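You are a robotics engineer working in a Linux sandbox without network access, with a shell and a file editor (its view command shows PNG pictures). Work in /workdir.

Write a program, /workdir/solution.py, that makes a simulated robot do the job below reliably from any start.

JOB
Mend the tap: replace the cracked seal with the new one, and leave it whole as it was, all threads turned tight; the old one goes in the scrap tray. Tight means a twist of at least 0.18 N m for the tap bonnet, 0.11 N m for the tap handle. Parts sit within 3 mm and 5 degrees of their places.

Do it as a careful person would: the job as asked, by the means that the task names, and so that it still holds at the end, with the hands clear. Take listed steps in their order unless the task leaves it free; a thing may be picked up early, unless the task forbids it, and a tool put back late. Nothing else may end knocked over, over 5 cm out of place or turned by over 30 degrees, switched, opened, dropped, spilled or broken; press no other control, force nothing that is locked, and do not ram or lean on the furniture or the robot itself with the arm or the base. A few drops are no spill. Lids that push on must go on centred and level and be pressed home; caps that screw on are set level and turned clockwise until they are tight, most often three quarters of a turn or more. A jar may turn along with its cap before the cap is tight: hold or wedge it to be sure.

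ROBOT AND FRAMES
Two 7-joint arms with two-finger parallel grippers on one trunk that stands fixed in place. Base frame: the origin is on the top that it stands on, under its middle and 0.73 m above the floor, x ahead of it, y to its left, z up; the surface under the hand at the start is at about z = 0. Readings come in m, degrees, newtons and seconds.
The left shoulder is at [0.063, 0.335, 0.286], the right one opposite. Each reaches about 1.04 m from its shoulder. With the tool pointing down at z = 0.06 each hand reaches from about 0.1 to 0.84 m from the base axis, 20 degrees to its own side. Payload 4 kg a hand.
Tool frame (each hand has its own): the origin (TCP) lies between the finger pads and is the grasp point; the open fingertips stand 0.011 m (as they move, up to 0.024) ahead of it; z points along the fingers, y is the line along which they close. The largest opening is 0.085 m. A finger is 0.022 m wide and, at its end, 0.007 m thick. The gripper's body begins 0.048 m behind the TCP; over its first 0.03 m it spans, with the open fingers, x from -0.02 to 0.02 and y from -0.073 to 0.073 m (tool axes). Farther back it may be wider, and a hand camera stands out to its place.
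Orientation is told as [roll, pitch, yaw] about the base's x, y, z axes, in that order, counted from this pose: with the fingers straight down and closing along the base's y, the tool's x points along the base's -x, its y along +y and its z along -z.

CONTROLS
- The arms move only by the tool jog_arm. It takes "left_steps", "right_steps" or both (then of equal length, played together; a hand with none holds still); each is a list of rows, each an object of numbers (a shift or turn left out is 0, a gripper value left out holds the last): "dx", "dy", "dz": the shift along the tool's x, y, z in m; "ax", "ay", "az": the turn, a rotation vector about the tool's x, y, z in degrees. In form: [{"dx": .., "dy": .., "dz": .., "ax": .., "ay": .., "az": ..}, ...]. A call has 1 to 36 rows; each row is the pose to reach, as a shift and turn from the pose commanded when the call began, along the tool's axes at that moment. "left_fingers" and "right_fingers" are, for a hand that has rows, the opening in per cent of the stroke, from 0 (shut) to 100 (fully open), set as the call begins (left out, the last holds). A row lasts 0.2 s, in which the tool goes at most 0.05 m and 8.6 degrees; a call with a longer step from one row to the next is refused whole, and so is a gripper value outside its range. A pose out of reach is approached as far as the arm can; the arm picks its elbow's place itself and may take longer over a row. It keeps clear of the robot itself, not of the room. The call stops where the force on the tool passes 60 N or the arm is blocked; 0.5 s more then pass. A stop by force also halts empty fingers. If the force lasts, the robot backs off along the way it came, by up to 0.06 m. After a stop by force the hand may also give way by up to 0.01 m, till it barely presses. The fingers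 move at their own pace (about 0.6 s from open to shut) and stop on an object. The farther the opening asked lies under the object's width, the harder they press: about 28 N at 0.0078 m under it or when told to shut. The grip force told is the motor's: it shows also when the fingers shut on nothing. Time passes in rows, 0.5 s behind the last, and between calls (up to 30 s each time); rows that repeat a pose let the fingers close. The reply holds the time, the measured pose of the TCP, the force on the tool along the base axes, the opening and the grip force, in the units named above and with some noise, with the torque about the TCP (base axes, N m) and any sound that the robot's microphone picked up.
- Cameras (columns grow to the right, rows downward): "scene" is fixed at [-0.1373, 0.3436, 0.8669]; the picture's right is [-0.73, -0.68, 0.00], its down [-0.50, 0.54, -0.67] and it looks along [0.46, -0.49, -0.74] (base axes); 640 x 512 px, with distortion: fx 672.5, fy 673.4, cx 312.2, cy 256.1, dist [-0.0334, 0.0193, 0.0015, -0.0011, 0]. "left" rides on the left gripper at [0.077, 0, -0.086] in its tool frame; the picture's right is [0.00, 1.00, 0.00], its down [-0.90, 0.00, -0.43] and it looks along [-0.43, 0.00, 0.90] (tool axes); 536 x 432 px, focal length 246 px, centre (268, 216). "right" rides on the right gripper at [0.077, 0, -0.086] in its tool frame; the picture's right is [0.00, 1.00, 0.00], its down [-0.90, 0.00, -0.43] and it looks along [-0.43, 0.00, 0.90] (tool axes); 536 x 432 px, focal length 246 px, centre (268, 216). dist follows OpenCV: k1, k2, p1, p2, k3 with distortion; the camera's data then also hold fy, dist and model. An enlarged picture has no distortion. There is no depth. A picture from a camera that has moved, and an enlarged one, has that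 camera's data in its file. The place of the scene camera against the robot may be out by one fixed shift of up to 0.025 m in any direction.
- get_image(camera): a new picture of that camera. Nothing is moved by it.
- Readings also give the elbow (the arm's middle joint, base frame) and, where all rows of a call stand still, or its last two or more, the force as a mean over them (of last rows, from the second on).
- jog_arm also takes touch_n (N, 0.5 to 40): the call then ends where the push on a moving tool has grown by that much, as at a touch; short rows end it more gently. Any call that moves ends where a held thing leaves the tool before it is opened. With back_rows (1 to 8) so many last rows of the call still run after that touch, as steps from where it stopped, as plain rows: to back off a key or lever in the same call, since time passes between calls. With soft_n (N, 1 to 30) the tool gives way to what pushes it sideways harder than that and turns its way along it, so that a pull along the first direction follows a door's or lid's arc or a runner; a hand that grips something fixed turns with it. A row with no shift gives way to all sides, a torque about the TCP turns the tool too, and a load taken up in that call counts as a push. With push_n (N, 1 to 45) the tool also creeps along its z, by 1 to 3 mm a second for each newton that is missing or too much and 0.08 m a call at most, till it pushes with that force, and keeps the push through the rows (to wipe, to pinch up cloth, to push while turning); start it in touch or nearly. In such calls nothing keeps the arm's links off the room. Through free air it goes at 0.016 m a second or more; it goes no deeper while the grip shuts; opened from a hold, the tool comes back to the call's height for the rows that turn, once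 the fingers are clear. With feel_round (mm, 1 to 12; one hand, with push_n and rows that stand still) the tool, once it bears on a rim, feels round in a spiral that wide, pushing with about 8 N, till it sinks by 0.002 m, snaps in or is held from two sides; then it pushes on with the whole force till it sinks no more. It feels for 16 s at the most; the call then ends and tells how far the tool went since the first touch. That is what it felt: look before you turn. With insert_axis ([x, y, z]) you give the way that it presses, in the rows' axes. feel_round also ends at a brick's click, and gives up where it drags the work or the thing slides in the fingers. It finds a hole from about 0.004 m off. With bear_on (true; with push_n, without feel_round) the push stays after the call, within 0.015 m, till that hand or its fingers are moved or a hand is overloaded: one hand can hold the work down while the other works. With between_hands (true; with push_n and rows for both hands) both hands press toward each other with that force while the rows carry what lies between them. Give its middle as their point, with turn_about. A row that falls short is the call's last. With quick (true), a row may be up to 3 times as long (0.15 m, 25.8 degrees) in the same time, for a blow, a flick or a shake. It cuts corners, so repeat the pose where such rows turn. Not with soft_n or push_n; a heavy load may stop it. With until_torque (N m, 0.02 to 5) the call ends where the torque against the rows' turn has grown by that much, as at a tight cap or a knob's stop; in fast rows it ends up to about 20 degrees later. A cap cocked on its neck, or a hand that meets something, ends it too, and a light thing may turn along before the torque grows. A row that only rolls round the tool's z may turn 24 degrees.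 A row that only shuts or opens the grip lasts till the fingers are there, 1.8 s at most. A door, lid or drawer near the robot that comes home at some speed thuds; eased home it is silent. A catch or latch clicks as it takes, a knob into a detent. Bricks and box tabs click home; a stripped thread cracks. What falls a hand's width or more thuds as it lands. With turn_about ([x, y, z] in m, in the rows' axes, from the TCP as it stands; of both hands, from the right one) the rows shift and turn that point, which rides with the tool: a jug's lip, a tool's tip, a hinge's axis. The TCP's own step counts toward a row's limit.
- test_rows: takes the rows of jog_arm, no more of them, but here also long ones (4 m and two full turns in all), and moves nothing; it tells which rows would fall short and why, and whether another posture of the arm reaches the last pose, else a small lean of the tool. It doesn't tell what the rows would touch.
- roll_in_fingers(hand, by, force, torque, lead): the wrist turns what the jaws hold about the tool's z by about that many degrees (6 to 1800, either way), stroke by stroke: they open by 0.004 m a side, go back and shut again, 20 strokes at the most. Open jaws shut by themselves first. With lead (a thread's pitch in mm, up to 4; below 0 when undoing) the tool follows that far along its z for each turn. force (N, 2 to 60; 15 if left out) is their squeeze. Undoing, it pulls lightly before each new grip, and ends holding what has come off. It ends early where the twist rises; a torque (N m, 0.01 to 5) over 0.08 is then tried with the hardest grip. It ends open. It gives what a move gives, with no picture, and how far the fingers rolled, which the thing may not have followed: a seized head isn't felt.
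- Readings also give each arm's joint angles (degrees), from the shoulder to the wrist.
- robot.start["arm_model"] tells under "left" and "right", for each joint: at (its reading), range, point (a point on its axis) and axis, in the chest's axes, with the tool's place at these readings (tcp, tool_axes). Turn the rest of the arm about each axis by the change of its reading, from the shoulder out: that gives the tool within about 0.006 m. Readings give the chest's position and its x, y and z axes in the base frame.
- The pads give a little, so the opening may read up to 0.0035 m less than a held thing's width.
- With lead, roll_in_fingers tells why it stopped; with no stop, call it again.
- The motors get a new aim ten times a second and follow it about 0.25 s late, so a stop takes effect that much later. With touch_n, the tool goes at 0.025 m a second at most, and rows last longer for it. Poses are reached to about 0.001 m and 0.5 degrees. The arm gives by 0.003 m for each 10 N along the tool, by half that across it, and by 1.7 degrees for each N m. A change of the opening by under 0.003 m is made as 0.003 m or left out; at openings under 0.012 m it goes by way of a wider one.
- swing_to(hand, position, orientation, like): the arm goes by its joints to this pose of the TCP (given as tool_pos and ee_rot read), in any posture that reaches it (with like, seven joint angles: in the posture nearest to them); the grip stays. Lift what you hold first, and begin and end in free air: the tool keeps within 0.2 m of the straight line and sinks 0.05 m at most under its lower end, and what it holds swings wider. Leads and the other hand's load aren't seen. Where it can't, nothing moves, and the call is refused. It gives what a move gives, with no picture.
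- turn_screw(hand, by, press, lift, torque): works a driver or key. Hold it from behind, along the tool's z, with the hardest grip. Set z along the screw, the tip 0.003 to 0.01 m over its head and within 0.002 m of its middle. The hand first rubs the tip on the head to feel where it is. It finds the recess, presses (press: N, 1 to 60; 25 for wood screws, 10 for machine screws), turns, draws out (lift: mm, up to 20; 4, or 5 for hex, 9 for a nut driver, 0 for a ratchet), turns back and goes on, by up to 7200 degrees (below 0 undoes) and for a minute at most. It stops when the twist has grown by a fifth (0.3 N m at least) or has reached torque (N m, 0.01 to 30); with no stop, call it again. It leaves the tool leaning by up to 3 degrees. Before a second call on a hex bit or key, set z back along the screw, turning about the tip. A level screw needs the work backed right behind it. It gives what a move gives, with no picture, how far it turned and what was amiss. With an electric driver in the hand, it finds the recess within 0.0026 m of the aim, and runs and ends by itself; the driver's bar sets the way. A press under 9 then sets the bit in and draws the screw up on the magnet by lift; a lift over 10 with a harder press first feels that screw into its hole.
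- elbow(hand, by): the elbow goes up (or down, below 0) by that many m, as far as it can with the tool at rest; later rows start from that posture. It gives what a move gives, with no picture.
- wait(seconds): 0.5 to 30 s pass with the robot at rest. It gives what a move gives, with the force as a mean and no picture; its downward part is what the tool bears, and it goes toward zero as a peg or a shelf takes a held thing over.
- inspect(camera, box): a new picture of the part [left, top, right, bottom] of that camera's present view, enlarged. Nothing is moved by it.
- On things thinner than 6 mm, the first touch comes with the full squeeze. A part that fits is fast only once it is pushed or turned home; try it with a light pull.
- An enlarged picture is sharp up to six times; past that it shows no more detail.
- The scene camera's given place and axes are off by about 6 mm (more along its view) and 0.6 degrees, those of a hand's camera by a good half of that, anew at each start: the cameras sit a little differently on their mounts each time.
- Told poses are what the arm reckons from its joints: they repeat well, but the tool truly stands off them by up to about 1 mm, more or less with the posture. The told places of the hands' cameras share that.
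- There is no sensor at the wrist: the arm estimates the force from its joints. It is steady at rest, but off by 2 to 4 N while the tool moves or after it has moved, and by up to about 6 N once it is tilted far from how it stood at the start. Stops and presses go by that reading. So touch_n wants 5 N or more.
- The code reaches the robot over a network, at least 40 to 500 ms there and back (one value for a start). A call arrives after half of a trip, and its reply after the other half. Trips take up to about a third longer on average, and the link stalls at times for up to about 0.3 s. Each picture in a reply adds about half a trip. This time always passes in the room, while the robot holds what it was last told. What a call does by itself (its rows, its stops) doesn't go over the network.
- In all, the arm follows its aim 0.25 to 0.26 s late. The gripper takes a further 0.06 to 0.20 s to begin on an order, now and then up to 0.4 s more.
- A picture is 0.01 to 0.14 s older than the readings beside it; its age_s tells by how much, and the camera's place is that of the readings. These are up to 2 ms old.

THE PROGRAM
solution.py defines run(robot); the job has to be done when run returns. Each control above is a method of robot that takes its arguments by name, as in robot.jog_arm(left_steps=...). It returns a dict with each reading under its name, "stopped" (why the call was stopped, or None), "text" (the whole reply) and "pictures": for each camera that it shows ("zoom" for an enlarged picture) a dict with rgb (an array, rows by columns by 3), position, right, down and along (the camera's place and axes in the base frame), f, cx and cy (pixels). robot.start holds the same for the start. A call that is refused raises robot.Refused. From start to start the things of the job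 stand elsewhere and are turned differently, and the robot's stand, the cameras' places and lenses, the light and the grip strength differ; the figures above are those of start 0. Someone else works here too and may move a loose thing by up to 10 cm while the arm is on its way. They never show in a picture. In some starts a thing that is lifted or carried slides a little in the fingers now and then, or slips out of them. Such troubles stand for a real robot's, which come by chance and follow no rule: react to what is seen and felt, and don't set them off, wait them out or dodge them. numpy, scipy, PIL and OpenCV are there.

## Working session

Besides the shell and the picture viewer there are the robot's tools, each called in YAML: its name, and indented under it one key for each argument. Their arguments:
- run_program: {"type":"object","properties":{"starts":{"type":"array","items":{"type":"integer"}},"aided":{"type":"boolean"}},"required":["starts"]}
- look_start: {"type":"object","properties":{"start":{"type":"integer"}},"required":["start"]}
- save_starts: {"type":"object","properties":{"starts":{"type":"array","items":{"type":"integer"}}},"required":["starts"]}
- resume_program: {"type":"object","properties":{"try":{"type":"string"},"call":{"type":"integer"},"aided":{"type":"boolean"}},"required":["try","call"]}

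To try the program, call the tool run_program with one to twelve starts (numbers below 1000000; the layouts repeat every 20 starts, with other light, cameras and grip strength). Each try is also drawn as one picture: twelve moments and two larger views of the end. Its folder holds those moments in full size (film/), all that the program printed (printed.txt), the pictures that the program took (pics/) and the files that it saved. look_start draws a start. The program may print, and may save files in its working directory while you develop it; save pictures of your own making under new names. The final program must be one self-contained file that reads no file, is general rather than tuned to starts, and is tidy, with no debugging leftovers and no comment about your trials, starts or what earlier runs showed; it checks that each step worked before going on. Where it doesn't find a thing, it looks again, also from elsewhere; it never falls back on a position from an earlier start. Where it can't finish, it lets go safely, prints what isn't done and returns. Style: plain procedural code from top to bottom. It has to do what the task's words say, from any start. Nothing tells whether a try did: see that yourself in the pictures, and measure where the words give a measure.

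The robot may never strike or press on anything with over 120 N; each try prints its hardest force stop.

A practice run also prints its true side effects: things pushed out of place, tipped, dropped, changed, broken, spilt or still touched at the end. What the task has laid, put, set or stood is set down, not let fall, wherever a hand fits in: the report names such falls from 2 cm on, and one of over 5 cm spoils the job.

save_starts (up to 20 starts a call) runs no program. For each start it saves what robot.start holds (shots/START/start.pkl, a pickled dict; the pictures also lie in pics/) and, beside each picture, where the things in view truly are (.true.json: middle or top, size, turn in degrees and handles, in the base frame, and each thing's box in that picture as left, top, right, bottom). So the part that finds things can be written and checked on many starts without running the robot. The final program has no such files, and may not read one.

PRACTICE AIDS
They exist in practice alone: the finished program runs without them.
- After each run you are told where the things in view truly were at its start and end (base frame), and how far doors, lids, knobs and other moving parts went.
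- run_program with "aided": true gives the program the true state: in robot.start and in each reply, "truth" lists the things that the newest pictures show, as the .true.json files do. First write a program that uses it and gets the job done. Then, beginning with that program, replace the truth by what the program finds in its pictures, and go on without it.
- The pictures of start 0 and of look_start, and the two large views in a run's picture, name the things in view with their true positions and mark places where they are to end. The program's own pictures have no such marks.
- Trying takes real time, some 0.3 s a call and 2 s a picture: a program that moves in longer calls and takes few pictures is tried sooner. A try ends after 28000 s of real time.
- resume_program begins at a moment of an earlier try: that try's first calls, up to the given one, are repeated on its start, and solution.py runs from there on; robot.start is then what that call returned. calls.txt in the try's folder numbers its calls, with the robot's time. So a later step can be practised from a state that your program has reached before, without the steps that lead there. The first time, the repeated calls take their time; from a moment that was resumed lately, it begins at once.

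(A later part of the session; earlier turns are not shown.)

run_program:
  starts: [112,113,114,115,116,117,118,119,122,128,142,148]
  aided: false

```text
start 112: the program ran to its end; ended at 638 s after 338 calls; force stops 0; side effects: none; picture: runs/048_start112/film.png
truly, at the start (base frame, m): new seal middle [0.102, 0.173, 0.006], turned 116.0 degrees; tap bonnet middle [0.17, 0.13, 0.089], turned -90.0 degrees; tap handle middle [0.17, 0.13, 0.154], turned -90.0 degrees; drip scrap top [0.216, -0.16, 0.004], turned -123.0 degrees; leaflet middle [0.455, -0.241, 0.133], turned -82.0 degrees; scrap tray middle [0.216, -0.16, 0.013], turned -123.0 degrees; handle rest middle [0.105, 0.018, 0.017], turned -75.0 degrees; tap spares carton middle [0.46, 0.55, 0.028], turned -98.0 degrees
truly, at the end (base frame, m): tap bonnet middle [0.17, 0.13, 0.089], turned -97.0 degrees; tap handle middle [0.17, 0.13, 0.154], turned -76.0 degrees; cracked seal middle [0.218, -0.161, 0.01], turned -105.0 degrees; drip scrap top [0.216, -0.16, 0.004], turned -123.0 degrees; tap spares carton middle [0.46, 0.55, 0.028], turned -98.0 degrees
The tap is mended.

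start 113: the program ran to its end; ended at 629 s after 344 calls; force stops 0; side effects: none; picture: runs/048_start113/film.png
truly, at the start (base frame, m): new seal middle [0.243, 0.218, 0.006], turned -176.0 degrees; tap bonnet middle [0.27, 0.08, 0.089], turned -90.0 degrees; tap handle middle [0.27, 0.08, 0.154], turned -90.0 degrees; drip scrap top [0.245, -0.182, 0.004], turned -96.0 degrees
truly, at the end (base frame, m): tap bonnet middle [0.27, 0.08, 0.089], turned -102.0 degrees; tap handle middle [0.27, 0.08, 0.154], turned -83.0 degrees; cracked seal middle [0.245, -0.181, 0.01], turned -90.0 degrees; drip scrap top [0.245, -0.182, 0.004], turned -96.0 degrees
The tap is mended.

start 114: the program ran to its end; ended at 656 s after 346 calls; force stops 0; side effects: none; picture: runs/048_start114/film.png
truly, at the start (base frame, m): new seal middle [0.311, 0.221, 0.006], turned -112.0 degrees; tap bonnet middle [0.17, 0.18, 0.089], turned -90.0 degrees; tap handle middle [0.17, 0.18, 0.154], turned -90.0 degrees; drip scrap top [0.189, -0.107, 0.004], turned -72.0 degrees; leaflet middle [0.481, -0.196, 0.133], turned -87.0 degrees; handle rest middle [0.153, 0.052, 0.017], turned -115.0 degrees; scrap tray middle [0.189, -0.107, 0.013], turned -72.0 degrees
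truly, at the end (base frame, m): new seal middle [0.169, 0.18, 0.091], turned 21.0 degrees; tap bonnet middle [0.17, 0.18, 0.089], turned -110.0 degrees; tap handle middle [0.17, 0.18, 0.154], turned -86.0 degrees; tap spares carton middle [0.46, 0.6, 0.028], turned -98.0 degrees
The tap is mended.

start 115: the program ran to its end; ended at 677 s after 366 calls; force stops 0; side effects: none; picture: runs/048_start115/film.png
truly, at the start (base frame, m): new seal middle [0.312, 0.2, 0.006], turned 49.0 degrees; tap bonnet middle [0.32, 0.08, 0.089], turned -90.0 degrees; tap handle middle [0.32, 0.08, 0.154], turned -90.0 degrees; drip scrap top [0.245, -0.197, 0.004], turned -86.0 degrees; leaflet middle [0.565, -0.288, 0.133], turned -83.0 degrees; scrap tray middle [0.245, -0.197, 0.013], turned -86.0 degrees; handle rest middle [0.25, -0.041, 0.017], turned -77.0 degrees
truly, at the end (base frame, m): tap bonnet middle [0.32, 0.08, 0.089], turned -24.0 degrees; tap handle middle [0.32, 0.08, 0.154], turned -87.0 degrees; cracked seal middle [0.245, -0.199, 0.01], turned -120.0 degrees; drip scrap top [0.245, -0.197, 0.004], turned -86.0 degrees
The tap is mended.

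start 116: the program ran to its end; ended at 752 s after 357 calls; force stops 0; side effects: none; picture: runs/048_start116/film.png
truly, at the start (base frame, m): new seal middle [0.311, 0.287, 0.006], turned -171.0 degrees; tap bonnet middle [0.17, 0.13, 0.089], turned -90.0 degrees; tap handle middle [0.17, 0.13, 0.154], turned -90.0 degrees; drip scrap top [0.209, -0.21, 0.004], turned -111.0 degrees; leaflet middle [0.424, -0.154, 0.133], turned -94.0 degrees; tap spares carton middle [0.46, 0.55, 0.028], turned -98.0 degrees
truly, at the end (base frame, m): tap bonnet middle [0.17, 0.13, 0.089], turned -15.0 degrees; tap handle middle [0.17, 0.13, 0.154], turned -80.0 degrees; cracked seal middle [0.211, -0.21, 0.01], turned -105.0 degrees; drip scrap top [0.209, -0.211, 0.004], turned -111.0 degrees; tap spares carton middle [0.46, 0.55, 0.028], turned -98.0 degrees
299 stopped in row 12 (right hand): the held thing left the tool; the commanded pose is now the measured ['heard: thud']
Setback: the bonnet has slipped out of the fingers.
The tap is mended.

start 117: the program ran to its end; ended at 651 s after 353 calls; force stops 0; side effects: none; picture: runs/048_start117/film.png
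truly, at the start (base frame, m): new seal middle [0.138, 0.263, 0.006], turned 29.0 degrees; tap bonnet middle [0.22, 0.18, 0.089], turned -90.0 degrees; tap handle middle [0.22, 0.18, 0.154], turned -90.0 degrees; leaflet middle [0.479, -0.09, 0.133], turned -98.0 degrees; handle rest middle [0.241, 0.014, 0.017], turned -101.0 degrees
truly, at the end (base frame, m): tap bonnet middle [0.22, 0.18, 0.089], turned -109.0 degrees; tap handle middle [0.22, 0.18, 0.154], turned -85.0 degrees; drip scrap top [0.246, -0.161, 0.004], turned -70.0 degrees
The tap is mended.

start 118: the program ran to its end; ended at 718 s after 360 calls; force stops 0; side effects: none; picture: runs/048_start118/film.png
truly, at the start (base frame, m): new seal middle [0.344, 0.264, 0.006], turned -58.0 degrees; tap bonnet middle [0.32, 0.08, 0.089], turned -90.0 degrees; tap handle middle [0.32, 0.08, 0.154], turned -90.0 degrees; drip scrap top [0.303, -0.243, 0.004], turned -125.0 degrees; leaflet middle [0.59, -0.261, 0.133], turned -81.0 degrees
truly, at the end (base frame, m): tap bonnet middle [0.32, 0.08, 0.089], turned -107.0 degrees; tap handle middle [0.32, 0.08, 0.154], turned -86.0 degrees; cracked seal middle [0.303, -0.244, 0.01], turned -120.0 degrees; drip scrap top [0.303, -0.243, 0.004], turned -125.0 degrees
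The tap is mended.

start 119: the program ran to its end; ended at 1360 s after 2176 calls; force stops 0; side effects: none; picture: runs/048_start119/film.png
truly, at the start (base frame, m): new seal middle [0.168, 0.253, 0.006], turned 86.0 degrees; tap bonnet middle [0.22, 0.08, 0.089], turned -90.0 degrees; tap handle middle [0.22, 0.08, 0.154], turned -90.0 degrees; drip scrap top [0.252, -0.236, 0.004], turned -99.0 degrees; leaflet middle [0.494, -0.272, 0.133], turned -106.0 degrees; scrap tray middle [0.252, -0.236, 0.013], turned -99.0 degrees; handle rest middle [0.192, -0.054, 0.017], turned -52.0 degrees
truly, at the end (base frame, m): new seal middle [0.168, 0.253, 0.006], turned 86.0 degrees; tap bonnet middle [0.22, 0.08, 0.089], turned -90.0 degrees; tap handle middle [-0.082, 0.306, 0.015], turned -62.0 degrees; drip scrap top [0.252, -0.236, 0.004], turned -99.0 degrees
185 stopped in row 6 (right hand): the held thing left the tool; the commanded pose is now the measured  ['heard: thud']
Setback: the handle has slipped out of the fingers.
Setback: neither arm has a clear way to the place.
Setback: neither arm has a clear way to the place.
Setback: neither arm has a clear way to the place.
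Setback: neither arm has a clear way to the place.
Setback: neither arm has a clear way to the place.
Setback: neither arm has a clear way to the place.
Setback: neither arm has a clear way to the place.
Setback: neither arm has a clear way to the place.
Setback: neither arm has a clear way to the place.
Not done: take off the handle, take off the bonnet, scrap the cracked seal, fit the new seal, screw on the bonnet, screw on the handle.
Setback while withdrawing: the right arm did not get to where it was sent.
Setback while withdrawing: the right arm did not get to where it was sent.
Setback while withdrawing: the right arm did not get to where it was sent.

start 122: the program ran to its end; ended at 1530 s after 937 calls; force stops 0; side effects: none; picture: runs/048_start122/film.png
truly, at the start (base frame, m): new seal middle [0.249, 0.154, 0.006], turned -32.0 degrees; tap bonnet middle [0.12, -0.02, 0.089], turned -90.0 degrees; tap handle middle [0.12, -0.02, 0.154], turned -90.0 degrees; drip scrap top [0.18, -0.334, 0.004], turned -97.0 degrees; leaflet middle [0.383, -0.314, 0.133], turned -81.0 degrees
truly, at the end (base frame, m): tap bonnet middle [0.12, -0.02, 0.089], turned 8.0 degrees; tap handle middle [0.307, 0.04, 0.04], turned -170.0 degrees; cracked seal middle [0.182, -0.33, 0.01], turned 61.0 degrees; drip scrap top [0.18, -0.334, 0.004], turned -97.0 degrees; leaflet middle [0.383, -0.314, 0.133], turned -81.0 degrees; tap spares carton middle [0.41, 0.4, 0.028], turned -98.0 degrees
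Setback: the left arm did not get to where it was sent.
Setback: the handle does not go onto the stud.
Setback: the handle does not go onto the stud.
Setback: the handle does not go onto the stud.
Setback: the handle does not go onto the stud.
Setback: the handle does not go onto the stud.
Setback: the handle does not go onto the stud.
Setback: the handle does not go onto the stud.
Setback: the handle does not go onto the stud.
Setback: the handle does not go onto the stud.
Setback: the handle does not go onto the stud.
Not done: screw on the handle.

start 128: the program ran to its end; ended at 769 s after 345 calls; force stops 0; side effects: none; picture: runs/048_start128/film.png
truly, at the start (base frame, m): new seal middle [0.065, 0.219, 0.006], turned -16.0 degrees; tap bonnet middle [0.17, 0.03, 0.089], turned -90.0 degrees; tap handle middle [0.17, 0.03, 0.154], turned -90.0 degrees; leaflet middle [0.419, -0.318, 0.133], turned -99.0 degrees; handle rest middle [0.227, -0.122, 0.017], turned -75.0 degrees
truly, at the end (base frame, m): tap bonnet middle [0.17, 0.03, 0.089], turned -1.0 degrees; tap handle middle [0.17, 0.03, 0.154], turned -83.0 degrees; cracked seal middle [0.081, -0.18, 0.01], turned -90.0 degrees; drip scrap top [0.077, -0.181, 0.004], turned -119.0 degrees; leaflet middle [0.419, -0.318, 0.133], turned -99.0 degrees; tap spares carton middle [0.46, 0.45, 0.028], turned -98.0 degrees
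The tap is mended.

start 142: the program ran to its end; ended at 1401 s after 793 calls; force stops 0; side effects: none; picture: runs/048_start142/film.png
truly, at the start (base frame, m): new seal middle [0.249, 0.154, 0.006], turned -32.0 degrees; tap bonnet middle [0.12, -0.02, 0.089], turned -90.0 degrees; tap handle middle [0.12, -0.02, 0.154], turned -90.0 degrees; drip scrap top [0.18, -0.334, 0.004], turned -97.0 degrees; leaflet middle [0.383, -0.314, 0.133], turned -81.0 degrees; handle rest middle [0.182, -0.191, 0.017], turned -110.0 degrees; scrap tray middle [0.18, -0.334, 0.013], turned -97.0 degrees
truly, at the end (base frame, m): tap bonnet middle [0.12, -0.02, 0.089], turned 5.0 degrees; tap handle middle [0.305, 0.038, 0.014], turned -32.0 degrees; cracked seal middle [0.194, -0.331, 0.01], turned 60.0 degrees; drip scrap top [0.18, -0.334, 0.004], turned -97.0 degrees; leaflet middle [0.383, -0.314, 0.133], turned -81.0 degrees; tap spares carton middle [0.41, 0.4, 0.028], turned -98.0 degrees
516 stopped in row 8 (left hand): the held thing left the tool; the commanded pose is now the measured o []
Setback: the handle has slipped out of the fingers.
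589 stopped in row 8 (right hand): the held thing left the tool; the commanded pose is now the measured  []
Setback: the handle has slipped out of the fingers.
Setback: the part has swung too far in the fingers.
Setback: the part has swung too far in the fingers.
Setback: the part has swung too far in the fingers.
Setback: the part has swung too far in the fingers.
Setback: the part has swung too far in the fingers.
Setback: the part has swung too far in the fingers.
Setback: the part has swung too far in the fingers.
Setback: the part has swung too far in the fingers.
Not done: screw on the handle.

start 148: the program ran to its end; ended at 807 s after 350 calls; force stops 0; side effects: none; picture: runs/048_start148/film.png
truly, at the start (base frame, m): new seal middle [0.065, 0.219, 0.006], turned -16.0 degrees; tap bonnet middle [0.17, 0.03, 0.089], turned -90.0 degrees; tap handle middle [0.17, 0.03, 0.154], turned -90.0 degrees; drip scrap top [0.077, -0.181, 0.004], turned -119.0 degrees; leaflet middle [0.419, -0.318, 0.133], turned -99.0 degrees; handle rest middle [0.227, -0.122, 0.017], turned -75.0 degrees; tap spares carton middle [0.46, 0.45, 0.028], turned -98.0 degrees
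truly, at the end (base frame, m): tap bonnet middle [0.17, 0.03, 0.089], turned 1.0 degrees; tap handle middle [0.17, 0.03, 0.154], turned -75.0 degrees; cracked seal middle [0.08, -0.181, 0.01], turned -105.0 degrees; drip scrap top [0.077, -0.181, 0.004], turned -119.0 degrees; leaflet middle [0.419, -0.318, 0.133], turned -99.0 degrees; tap spares carton middle [0.46, 0.45, 0.028], turned -98.0 degrees
The tap is mended.
```

```bash
cd /workdir; sed -n '/screw_on/,$p' runs/048_start122/log.txt | sed -n '/STEP ..handle/,$p' | cut -c1-240 | head -75
```

```text
 558.0 #315 STEP ['handle']
 558.0 #316 plan left [121.0, -20.0, 178.0] [0.0, 0.0, 90.0] cost 0.6
 558.0 #316 put_on_stud ['handle']
 558.0 #316 pick_up ['handle']
 558.0 #317 plan left [304.0, 44.0, 64.0] [0.0, 0.0, 0.0] cost 0.0
 558.0 #318   jog l travel 9 [304.7, 43.5, 115.0] [0.1, -0.1, 0.0] F [0.7, -0.8, -0.4] Tz 0.12 w 43.7 0.1 el 0.65  
 562.1 #319 see handle match 0.90 [304.9, 43.0, 39.7] [0.01, 0.01, 1.0] moved [0.7, -0.6, 0.1] err None 076_see_handle
 562.1 #320   jog l reach_rou 2 [305.3, 42.5, 114.8] [0.1, -0.1, 0.1] F [0.9, -0.6, -0.8] Tz 0.18 w 43.7 0.0 el 0.65  
 563.3 #321   jog l feel_to 11 [305.2, 42.3, 64.4] [0.1, -0.2, -0.3] F [1.0, -0.4, -0.1] Tz 0.27 w 43.7 0.0 el 0.64  
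 566.1 #322 see handle match 0.85 [305.1, 43.9, 39.7] [0.01, 0.01, 1.0] moved [0.2, 0.9, 0.0] err None 077_see_handle
 566.1 #323   jog l reach_rou 2 [305.6, 44.2, 64.0] [0.1, -0.2, -0.3] F [0.9, -0.6, 0.3] Tz 0.16 w 43.7 0.1 el 0.64  
 567.3 #324   jog l feel_to 1 [305.6, 44.1, 64.0] [0.1, -0.2, -0.4] F [0.9, -0.6, 0.4] Tz 0.15 w 43.7 0.0 el 0.64  
 568.1 #325   jog l set_finge 1 [305.7, 44.0, 64.0] [0.1, -0.2, 0.1] F [1.4, -1.0, 0.5] Tz 0.09 w 30.1 25.1 el 0.64  
 569.3 #326   jog l feel_to 8 [304.8, 43.7, 104.5] [0.1, -0.1, 0.1] F [-0.1, -0.5, -1.8] Tz -0.07 w 30.1 24.7 el 0.66  
 571.5 #327 held handle match 0.79 [1.0, 0.1, 23.8] [-0.4, 0.4] was [0.7, -0.0, 24.3] [-0.6, 0.4] err None 078_held_handle
 571.5 #328 plan left [121.0, -19.0, 185.0] [0.0, -0.4, 90.0] cost 0.6
 571.5 #329   jog l travel 19 [121.3, -18.3, 202.6] [0.1, -0.5, 89.9] F [0.2, -1.5, -1.6] Tz 0.1 w 30.1 25.2 el 0.69  
 576.7 #330 held handle match 0.79 [1.2, 1.1, 24.0] [-0.5, 0.4] was [1.0, 0.1, 23.8] [-0.4, 0.4] err None 079_held_handle
 576.7 #331   jog l bring_ove 2 [121.4, -18.5, 202.7] [0.1, -0.5, 89.8] F [0.4, -1.6, -1.6] Tz 0.09 w 30.1 24.6 el 0.69  
 578.0 #332 held handle match 0.85 [1.1, 1.2, 24.0] [-0.5, 0.5] was [1.2, 1.1, 24.0] [-0.5, 0.4] err None 080_held_handle
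 578.0 #333   jog l bring_ove 2 [122.3, -19.3, 202.3] [0.1, -0.5, 89.8] F [0.2, -1.2, -1.5] Tz 0.08 w 30.1 24.9 el 0.69  
 579.2 #334   jog l feel_to 8 [122.8, -19.0, 192.2] [0.1, -0.5, 89.8] F [0.6, -0.3, -0.5] Tz 0.23 w 30.1 25.0 el 0.68 stopped in row 6 (left hand): the force on the tool changed by as much as was asked; the commanded pose now lies on the ro
 581.0 #335   jog l put_on_st 2 [121.9, -18.2, 201.9] [0.1, -0.5, 90.3] F [0.9, -0.3, -1.5] Tz -0.09 w 30.1 25.1 el 0.69  
 582.0 #336   jog l travel 2 [121.9, -18.4, 202.6] [0.1, -0.5, 90.3] F [0.8, -0.1, -1.6] Tz -0.08 w 30.1 24.5 el 0.69  
 583.0 #337 held handle match 0.86 [1.1, 1.0, 23.9] [-0.5, 0.4] was [1.1, 1.2, 24.0] [-0.5, 0.5] err None 081_held_handle
 583.0 #338   jog l bring_ove 2 [121.4, -19.2, 202.2] [0.1, -0.5, 90.3] F [0.9, 0.0, -1.4] Tz -0.08 w 30.1 25.0 el 0.69  
 584.2 #339   jog l feel_to 8 [122.3, -18.9, 192.1] [0.0, -0.5, 90.4] F [1.0, 0.5, 0.6] Tz 0.06 w 30.1 25.1 el 0.68 stopped in row 6 (left hand): the force on the tool changed by as much as was asked; the commanded pose now lies on the row'
 586.0 #340   jog l put_on_st 2 [121.5, -19.0, 202.3] [0.0, -0.5, 89.8] F [1.0, 0.0, -1.1] Tz -0.05 w 30.1 25.0 el 0.69  
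 587.0 #341   jog l travel 2 [121.5, -19.0, 202.2] [0.0, -0.5, 89.8] F [0.9, 0.4, -1.0] Tz -0.04 w 30.1 24.9 el 0.69  
 588.0 #342 held handle match 0.84 [1.3, 1.0, 23.9] [-0.4, 0.4] was [1.1, 1.0, 23.9] [-0.5, 0.4] err None 082_held_handle
 588.0 #343   jog l bring_ove 2 [121.5, -19.0, 202.3] [0.0, -0.5, 89.8] F [0.8, 0.2, -1.0] Tz -0.05 w 30.1 24.9 el 0.69  
 589.2 #344   jog l feel_to 8 [121.8, -18.6, 192.2] [0.1, -0.5, 89.8] F [0.2, 1.1, 0.2] Tz 0.06 w 30.1 24.7 el 0.68 stopped in row 6 (left hand): the force on the tool changed by as much as was asked; the commanded pose now lies on the row'
 591.1 #345   jog l put_on_st 2 [121.7, -18.0, 202.3] [-0.2, -0.2, 89.8] F [0.3, 0.1, -2.2] Tz 0.08 w 30.1 24.5 el 0.69  
 592.1 #346   jog l travel 2 [121.7, -18.0, 202.2] [-0.3, -0.2, 89.8] F [0.4, 0.1, -2.1] Tz 0.07 w 30.1 24.7 el 0.69  
 593.2 #347 held handle match 0.83 [1.4, 0.9, 24.3] [-0.5, 0.3] was [1.3, 1.0, 23.9] [-0.4, 0.4] err None 083_held_handle
 593.2 #348   jog l bring_ove 2 [122.0, -18.2, 202.9] [0.1, -0.5, 90.3] F [0.6, 0.3, -1.6] Tz 0.13 w 30.1 24.2 el 0.69  
 594.4 #349   jog l feel_to 8 [121.9, -18.3, 192.1] [0.1, -0.6, 90.3] F [0.5, 0.3, 0.4] Tz 0.03 w 30.1 24.5 el 0.68 stopped in row 6 (left hand): the force on the tool changed by as much as was asked; the commanded pose now lies on the row'
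 596.2 #350   jog l put_on_st 2 [121.8, -18.2, 202.4] [-0.2, -0.2, 89.8] F [0.0, -0.2, -1.1] Tz 0.07 w 30.1 25.0 el 0.69  
 597.2 #350 >>> Setback: the handle does not go onto the stud.
 597.2 #350 free_the_hand []
 597.2 #351   jog l feel_to 10 [121.4, -18.7, 250.3] [-0.2, -0.2, 89.7] F [-0.3, 0.0, -2.4] Tz -0.05 w 30.1 24.9 el 0.7  
 599.8 #352 held handle match 0.80 [1.3, 1.0, 23.9] [-0.4, 0.3] was [1.4, 0.9, 24.3] [-0.5, 0.3] err None 084_held_handle
 599.8 #352 put_aside ['left', 'left']
 599.8 #352 peaks [([306.0, 40.0], 0.32), ([272.0, 118.0], 0.31), ([314.0, 90.0], 0.29), ([342.0, 4.0], 0.29), ([354.0, 54.0], 0.27), ([316.0, 142.0], 0.26)]
 599.8 #353 plan left [307.0, 39.0, 63.0] [0.0, -0.4, 0.0] cost 0.0
 599.8 #354   jog l travel 15 [307.7, 39.2, 104.1] [0.0, -0.6, 0.2] F [0.2, -0.6, -1.7] Tz 0.31 w 30.1 25.0 el 0.66  
 604.3 #355 held handle match 0.85 [0.9, -0.0, 24.0] [-0.4, 0.2] was [1.3, 1.0, 23.9] [-0.4, 0.3] err None 085_held_handle
 604.3 #356   jog l bring_ove 2 [307.1, 39.9, 103.8] [0.0, -0.6, -0.3] F [0.2, -0.8, -1.6] Tz 0.2 w 30.1 25.0 el 0.66  
 605.5 #357 held handle match 0.85 [1.3, -0.3, 23.9] [-0.5, 0.3] was [0.9, -0.0, 24.0] [-0.4, 0.2] err None 086_held_handle
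 605.5 #358   jog l bring_ove 2 [307.1, 39.9, 103.7] [0.0, -0.6, -0.3] F [0.3, -0.9, -1.6] Tz 0.21 w 30.1 24.5 el 0.66  
 606.7 #359   jog l feel_to 16 [307.3, 40.1, 64.3] [0.0, -0.6, -0.3] F [0.8, 0.0, -0.5] Tz 0.26 w 30.1 24.5 el 0.64 stopped in row 16 (left hand): the force on the tool changed by as much as was asked; the commanded pose now lies on the row
 610.6 #360   jog l set_finge 1 [307.3, 40.1, 64.2] [0.1, -0.6, -0.3] F [0.8, 0.1, -1.0] Tz 0.27 w 43.1 0.0 el 0.64  
 611.6 #361   jog l set_down 3 [307.1, 40.2, 114.5] [-0.1, -0.6, -0.3] F [0.9, -0.3, -0.7] Tz 0.01 w 43.1 0.1 el 0.66  
 612.8 #362 see handle match 0.89 [306.9, 39.6, 39.6] [0.01, 0.01, 1.0] moved [0.9, -0.4, 0.1] err None 087_see_handle
 612.8 #362 look_for ['handle']
 612.8 #363   jog l overlook 12 [351.3, 249.8, 383.7] [-0.1, 23.8, 11.6] F [-1.4, -1.1, 0.5] Tz 0.09 w 60.1 0.1 el 0.69  
 616.1 #364 wide 088_wide_left
 616.1 #365   jog r overlook 16 [351.3, -149.3, 383.7] [-0.1, 23.8, -5.9] F [-0.2, 0.9, -1.3] Tz 0.27 w 60.5 0.2 el 0.68  
 620.1 #366 wide 089_wide_right
 620.1 #367   jog l overlook 5 [389.5, 250.0, 420.2] [-0.1, 0.0, 11.4] F [-0.5, -1.1, -1.3] Tz 0.24 w 60.1 0.1 el 0.71  
 621.9 #368 wide 090_wide_left
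 621.9 #369   jog r overlook 5 [389.4, -150.0, 420.1] [-0.1, 0.3, -6.1] F [-2.1, -1.3, -1.9] Tz -0.06 w 60.5 0.1 el 0.7  
 623.6 #370 wide 091_wide_right
 623.6 #370 peaks [([312.0, 38.0], 0.52), ([302.0, 2.0], 0.22), ([342.0, 40.0], 0.22), ([310.0, 68.0], 0.22)]
 623.6 #370 identify ['handle']
 623.6 #371   jog r travel 14 [279.6, -550.4, 420.0] [0.4, 0.0, -100.1] F [-1.7, -0.8, -1.9] Tz 0.02 w 60.5 0.0 el 0.7  
 628.3 #372 plan left [312.0, 38.0, 130.0] [0.0, 0.0, 0.0] cost 0.0
 628.3 #373   jog l travel 11 [311.1, 38.3, 129.8] [0.3, -0.1, 0.1] F [-0.7, -0.1, -0.3] Tz 0.15 w 60.1 0.0 el 0.67  
 631.4 #374 see handle match 0.95 [307.0, 39.8, 39.6] [0.01, 0.01, 1.0] moved [-5.0, 1.8, 0.1] err None 092_see_handle
 631.4 #374 see handle match 0.36 [311.4, 39.2, 14.3] [1.0, 0.08, 0.06] moved [-0.6, 1.2, 0.0] err None 093_see_handle
 631.4 #374 see handle match 0.38 [308.0, 37.7, 39.5] [0.0, -0.0, -1.0] moved [-4.0, -0.3, -0.0] err None 094_see_handle
 631.4 #374 see handle match 0.95 [306.7, 39.7, 40.1] [0.01, 0.01, 1.0] moved [-0.2, -0.1, 0.5] err None 095_see_handle
 631.4 #375 plan left [312.0, 38.0, 130.0] [0.0, 0.0, 60.0] cost 0.4
 631.4 #376   jog l travel 9 [311.7, 37.9, 129.8] [0.1, 0.2, 60.2] F [-0.4, -0.3, 0.1] Tz -0.02 w 60.1 0.1 el 0.66  
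 639.6 #377 see handle match 0.90 [306.5, 38.8, 39.6] [0.0, 0.01, 1.0] moved [-5.5, 0.8, 0.1] err None 096_see_handle
```

View /workdir/runs/048_start122/film.png

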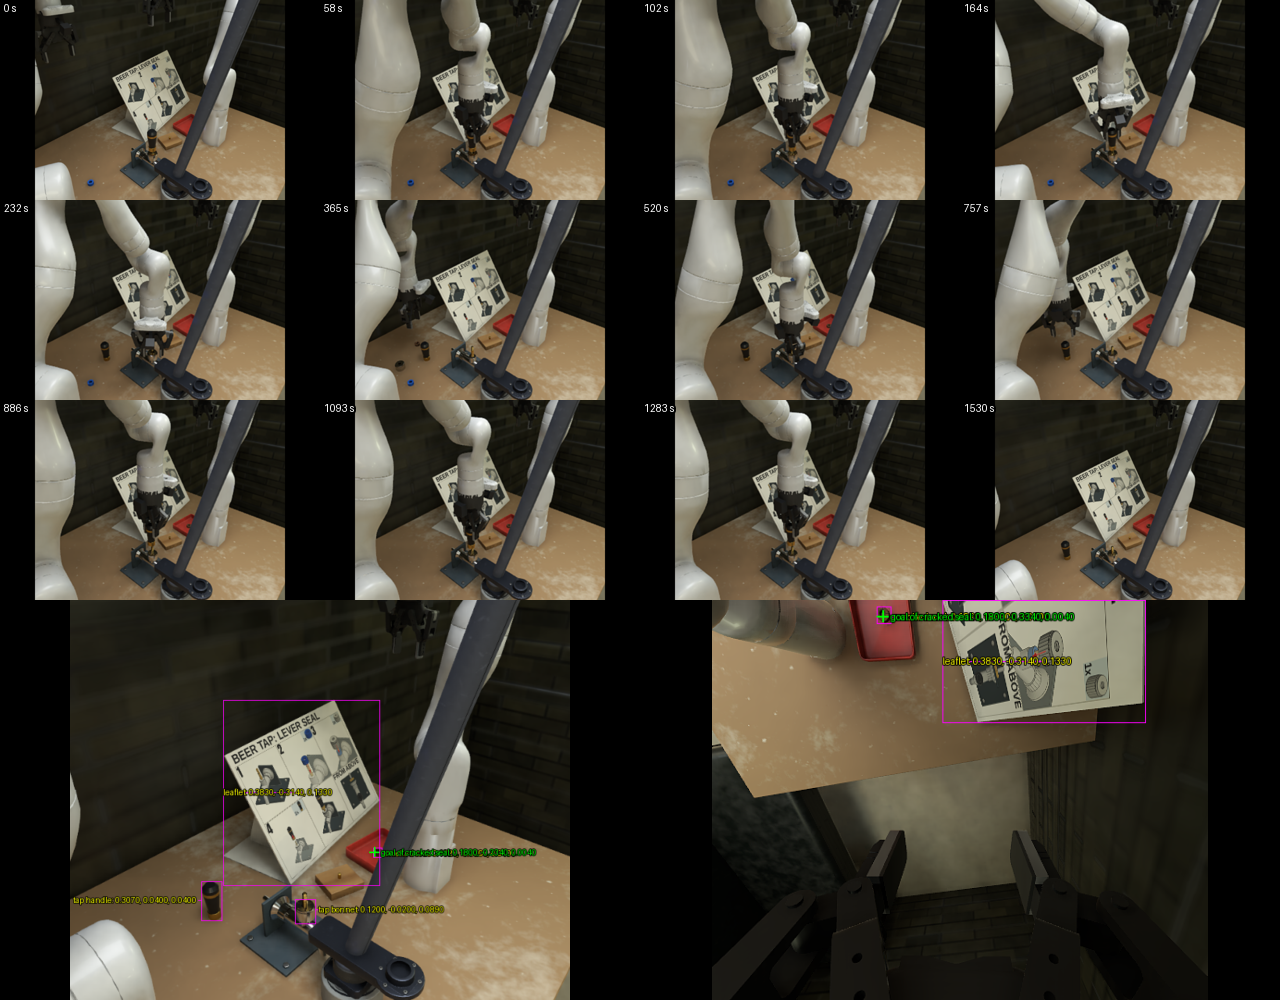

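```bash
cd /workdir; grep -E " tap |cal match|survey|>>>" runs/048_start122/log.txt | cut -c1-160 | head -12; grep -E "set_finge" runs/048_start122/log.txt | awk '$0 ~ /w 3[0-5]\.[0-9] [1-4][0-9]\./' | cut -c1-120 | sed -n 1,60p; tail -2 runs/048_start122/log.txt
```

```text
   8.3 #9 survey [0.123, -0.02, -0.001] [0.184, -0.33, 1.441] [0.251, 0.155, 0.006] wall 0.5700000000000006
  16.3 #14 cal match 0.87 [-0.6, 2.7, -2.7, -3.5, -0.5, 1.7] 006_cal
  25.0 #19 cal match 0.86 [1.0, 1.1, -0.6, 5.5, 3.4, -2.7] 008_cal
  40.7 #28 survey [0.119, -0.021, -0.002] [0.182, -0.332, 1.45] [0.247, 0.154, 0.006] wall 0.5680000000000006
  48.7 #32 tap left [117.3, -20.2] 0.5 013_tap_left
 318.4 #169 >>> Setback: the left arm did not get to where it was sent.
 597.2 #350 >>> Setback: the handle does not go onto the stud.
 697.8 #414 >>> Setback: the handle does not go onto the stud.
 799.0 #479 >>> Setback: the handle does not go onto the stud.
 898.4 #544 >>> Setback: the handle does not go onto the stud.
 997.4 #607 >>> Setback: the handle does not go onto the stud.
1098.8 #672 >>> Setback: the handle does not go onto the stud.
  54.2 #36   jog l set_finge 1 [118.0, -18.9, 178.5] [0.3, 0.1, -30.1] F [-0.5, 2.7, 1.3] Tz 0.0 w 30.4 25.0 el 0.69  
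  61.4 #39   jog l set_finge 1 [118.8, -19.3, 178.8] [0.1, 0.0, -30.0] F [0.0, -0.5, 0.1] Tz -0.02 w 30.4 24.4 el 0.68  
  68.5 #42   jog l set_finge 1 [119.8, -19.6, 179.6] [-0.3, -0.2, -30.0] F [-1.0, -1.4, 0.0] Tz -0.01 w 30.4 24.7 el 0.6
  75.9 #45   jog l set_finge 1 [119.9, -19.5, 179.5] [-0.2, -0.1, -29.9] F [-2.4, 0.1, 0.9] Tz 0.0 w 30.1 24.8 el 0.68  
  83.3 #48   jog l set_finge 1 [120.5, -20.0, 180.0] [-0.1, 0.0, -29.9] F [0.3, 0.0, -0.8] Tz 0.08 w 30.4 24.7 el 0.68  
  90.6 #51   jog l set_finge 1 [120.1, -19.6, 180.3] [-0.1, -0.2, -30.0] F [-0.1, -2.5, 0.9] Tz 0.13 w 30.4 24.5 el 0.68
  97.8 #54   jog l set_finge 1 [120.0, -19.7, 180.2] [-0.1, 0.0, -30.1] F [-0.2, -0.9, -0.3] Tz 0.0 w 30.1 25.2 el 0.68 
 105.1 #57   jog l set_finge 1 [120.2, -19.8, 181.2] [-0.1, -0.2, -30.0] F [-0.5, 1.1, 0.1] Tz -0.05 w 30.4 24.9 el 0.68
 112.3 #60   jog l set_finge 1 [120.0, -19.5, 181.4] [0.0, 0.0, -29.9] F [-0.7, -0.5, -0.1] Tz 0.2 w 30.4 24.8 el 0.68  
 119.6 #63   jog l set_finge 1 [120.0, -19.6, 181.6] [-0.1, 0.1, -30.2] F [1.4, 0.0, 0.5] Tz 0.1 w 30.4 25.2 el 0.68  
 126.9 #66   jog l set_finge 1 [120.4, -19.8, 182.5] [-0.1, -0.1, -29.9] F [0.5, 0.7, 0.8] Tz -0.07 w 30.4 24.7 el 0.68 
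 133.9 #69   jog l set_finge 1 [120.3, -19.7, 182.4] [0.0, 0.0, -29.9] F [-0.6, -0.7, 0.2] Tz 0.03 w 30.4 24.5 el 0.68  
 141.3 #72   jog l set_finge 1 [119.8, -19.5, 183.6] [-0.1, 0.3, -30.0] F [-1.0, -0.7, 1.0] Tz 0.18 w 30.4 24.9 el 0.68 
 148.6 #75   jog l set_finge 1 [120.3, -19.5, 183.3] [0.0, -0.2, -29.8] F [0.5, 1.2, 0.5] Tz 0.06 w 30.4 24.8 el 0.67  
 155.7 #78   jog l set_finge 1 [120.0, -19.4, 183.7] [-0.2, 0.0, -29.8] F [0.4, 1.0, 0.4] Tz 0.09 w 30.4 24.5 el 0.67  
 162.7 #81   jog l set_finge 1 [119.8, -19.2, 184.8] [-0.1, -0.1, -30.2] F [-0.3, 0.3, -0.2] Tz 0.01 w 30.4 24.7 el 0.67
 170.0 #84   jog l set_finge 1 [119.9, -19.4, 184.7] [-0.1, 0.0, -30.1] F [0.3, 1.5, 0.0] Tz 0.08 w 30.4 25.0 el 0.67  
 177.3 #87   jog l set_finge 1 [120.5, -19.5, 184.9] [-0.1, -0.1, -30.0] F [0.4, 0.1, 0.5] Tz 0.03 w 30.1 24.3 el 0.67  
 203.1 #103   jog l set_finge 1 [119.6, -19.5, 105.5] [0.1, 0.0, -49.7] F [0.1, -0.5, 0.3] Tz 0.3 w 34.4 25.4 el 0.67  
 210.0 #106   jog l set_finge 1 [120.5, -20.3, 105.8] [0.0, 0.0, -49.9] F [0.9, 1.7, -0.2] Tz 0.17 w 34.1 24.5 el 0.67  
 217.3 #109   jog l set_finge 1 [120.5, -20.5, 106.3] [0.3, 0.0, -50.2] F [-0.1, 0.3, 0.1] Tz 0.0 w 34.1 24.7 el 0.67  
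 224.5 #112   jog l set_finge 1 [120.8, -20.9, 107.2] [0.1, 0.0, -50.2] F [-0.4, 2.2, -0.6] Tz 0.03 w 34.1 25.0 el 0.67 
 231.9 #115   jog l set_finge 1 [121.3, -20.9, 107.3] [0.1, 0.1, -50.3] F [1.9, -0.7, -0.8] Tz 0.11 w 34.1 24.6 el 0.67 
 239.1 #118   jog l set_finge 1 [121.6, -21.6, 108.3] [0.1, 0.3, -50.1] F [2.5, 1.1, 0.7] Tz 0.13 w 34.1 24.9 el 0.67  
 246.2 #121   jog l set_finge 1 [120.8, -20.8, 108.3] [0.3, 0.4, -49.8] F [1.0, 1.0, 1.1] Tz -0.01 w 34.1 25.0 el 0.66  
 253.5 #124   jog l set_finge 1 [121.5, -21.3, 108.8] [0.3, 0.0, -50.3] F [2.7, 0.3, -0.7] Tz 0.21 w 34.1 24.8 el 0.66  
 260.4 #127   jog l set_finge 1 [121.4, -21.4, 109.3] [-0.1, 0.1, -50.2] F [1.4, -0.9, 0.0] Tz 0.21 w 34.1 24.4 el 0.66 
 267.6 #130   jog l set_finge 1 [121.3, -21.1, 110.0] [0.2, 0.4, -50.2] F [0.0, 0.5, 0.8] Tz 0.05 w 34.1 25.0 el 0.66  
 446.2 #254   jog l set_finge 1 [340.3, 138.5, 28.3] [0.0, -0.2, 15.1] F [-0.7, 0.1, 1.5] Tz 0.1 w 34.1 25.1 el 0.64  
 470.5 #268   jog l set_finge 1 [121.3, -21.2, 108.9] [-0.4, -0.2, 69.9] F [2.0, 0.8, -0.6] Tz 0.05 w 34.1 24.6 el 0.59 
 477.4 #271   jog l set_finge 1 [120.5, -21.0, 108.5] [-0.1, -0.1, 69.7] F [-2.3, 0.6, 0.1] Tz 0.17 w 34.1 24.6 el 0.67 
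 484.2 #274   jog l set_finge 1 [120.5, -20.8, 108.1] [-0.1, -0.4, 70.0] F [0.0, -0.2, 0.1] Tz 0.13 w 33.5 24.4 el 0.66 
 491.2 #277   jog l set_finge 1 [120.5, -20.6, 107.9] [-0.3, -0.2, 69.9] F [-1.5, 0.1, -1.4] Tz 0.05 w 34.1 24.4 el 0.66
 498.0 #280   jog l set_finge 1 [120.7, -20.6, 107.4] [-0.1, -0.4, 70.0] F [-1.4, -0.8, -0.1] Tz 0.01 w 34.1 25.4 el 0.6
 505.2 #283   jog l set_finge 1 [120.5, -20.4, 106.1] [-0.2, -0.2, 69.7] F [0.8, 0.3, -0.4] Tz 0.12 w 34.1 24.5 el 0.66 
 513.4 #286   jog l set_finge 1 [120.7, -20.2, 106.5] [0.0, -0.2, 69.7] F [-0.7, -0.4, -0.5] Tz 0.26 w 34.1 24.5 el 0.66
 520.2 #289   jog l set_finge 1 [120.7, -20.0, 105.5] [-0.1, 0.0, 69.7] F [-1.1, -1.7, 0.0] Tz 0.09 w 34.1 25.1 el 0.66 
 526.9 #292   jog l set_finge 1 [121.2, -19.7, 105.4] [-0.1, -0.2, 69.7] F [0.5, -1.3, -0.4] Tz -0.15 w 34.1 25.1 el 0.6
 534.3 #297   jog l set_finge 1 [121.1, -20.3, 105.3] [0.1, -0.1, 19.8] F [1.2, -3.8, -0.9] Tz 0.13 w 34.4 25.0 el 0.67 
 540.4 #302   jog l set_finge 1 [120.9, -20.3, 105.3] [0.1, -0.2, 10.8] F [0.2, -3.4, -0.1] Tz 0.11 w 34.7 24.8 el 0.67 
 548.1 #308   jog l set_finge 1 [121.5, -19.4, 104.7] [-0.5, -0.4, 69.9] F [2.8, 0.1, 0.0] Tz 0.08 w 34.7 24.4 el 0.63  
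 568.1 #325   jog l set_finge 1 [305.7, 44.0, 64.0] [0.1, -0.2, 0.1] F [1.4, -1.0, 0.5] Tz 0.09 w 30.1 25.1 el 0.64  
 670.1 #391   jog l set_finge 1 [307.2, 40.1, 64.2] [-0.1, 0.3, -0.2] F [0.6, 0.5, 0.6] Tz 0.05 w 30.1 25.2 el 0.64  
 769.9 #454   jog l set_finge 1 [306.7, 39.8, 64.1] [-0.2, 0.0, -0.4] F [0.5, -0.9, 0.7] Tz 0.14 w 30.1 24.7 el 0.64  
 869.6 #519   jog l set_finge 1 [306.6, 40.1, 64.1] [-0.2, 0.2, 0.1] F [0.6, -0.6, -0.3] Tz 0.08 w 30.1 24.7 el 0.64  
 970.0 #584   jog l set_finge 1 [306.9, 40.5, 63.9] [-0.1, -0.2, 0.0] F [-0.7, -0.4, 0.9] Tz 0.11 w 30.1 25.2 el 0.64  
1069.7 #647   jog l set_finge 1 [306.9, 39.6, 64.0] [0.0, 0.0, -0.2] F [-0.3, -0.6, 0.7] Tz 0.11 w 30.1 25.0 el 0.64  
1171.7 #710   jog l set_finge 1 [306.2, 39.6, 64.1] [-0.2, 0.1, -0.3] F [0.3, -0.1, 0.5] Tz 0.14 w 30.1 24.9 el 0.64  
1272.5 #771   jog l set_finge 1 [306.0, 40.4, 64.3] [-0.1, 0.0, -0.2] F [-0.5, -0.4, 1.6] Tz 0.25 w 30.1 24.7 el 0.65  
1377.7 #834   jog l set_finge 1 [306.6, 39.2, 64.0] [-0.1, 0.1, 0.0] F [-0.8, -0.2, 0.0] Tz 0.03 w 30.1 25.2 el 0.64  
1481.5 #899   jog l set_finge 1 [307.3, 39.5, 64.4] [-0.2, 0.2, 0.1] F [-0.6, -0.1, 0.6] Tz -0.02 w 30.1 25.1 el 0.64  
1526.2 #937   jog l travel 16 [280.2, 551.3, 418.5] [0.2, 0.2, 99.8] F [-0.4, -1.8, 0.9] Tz -0.05 w 44.0 0.1 el 0.71  
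1530.3 #937 tap [121.0, -19.6, 8.1]
```

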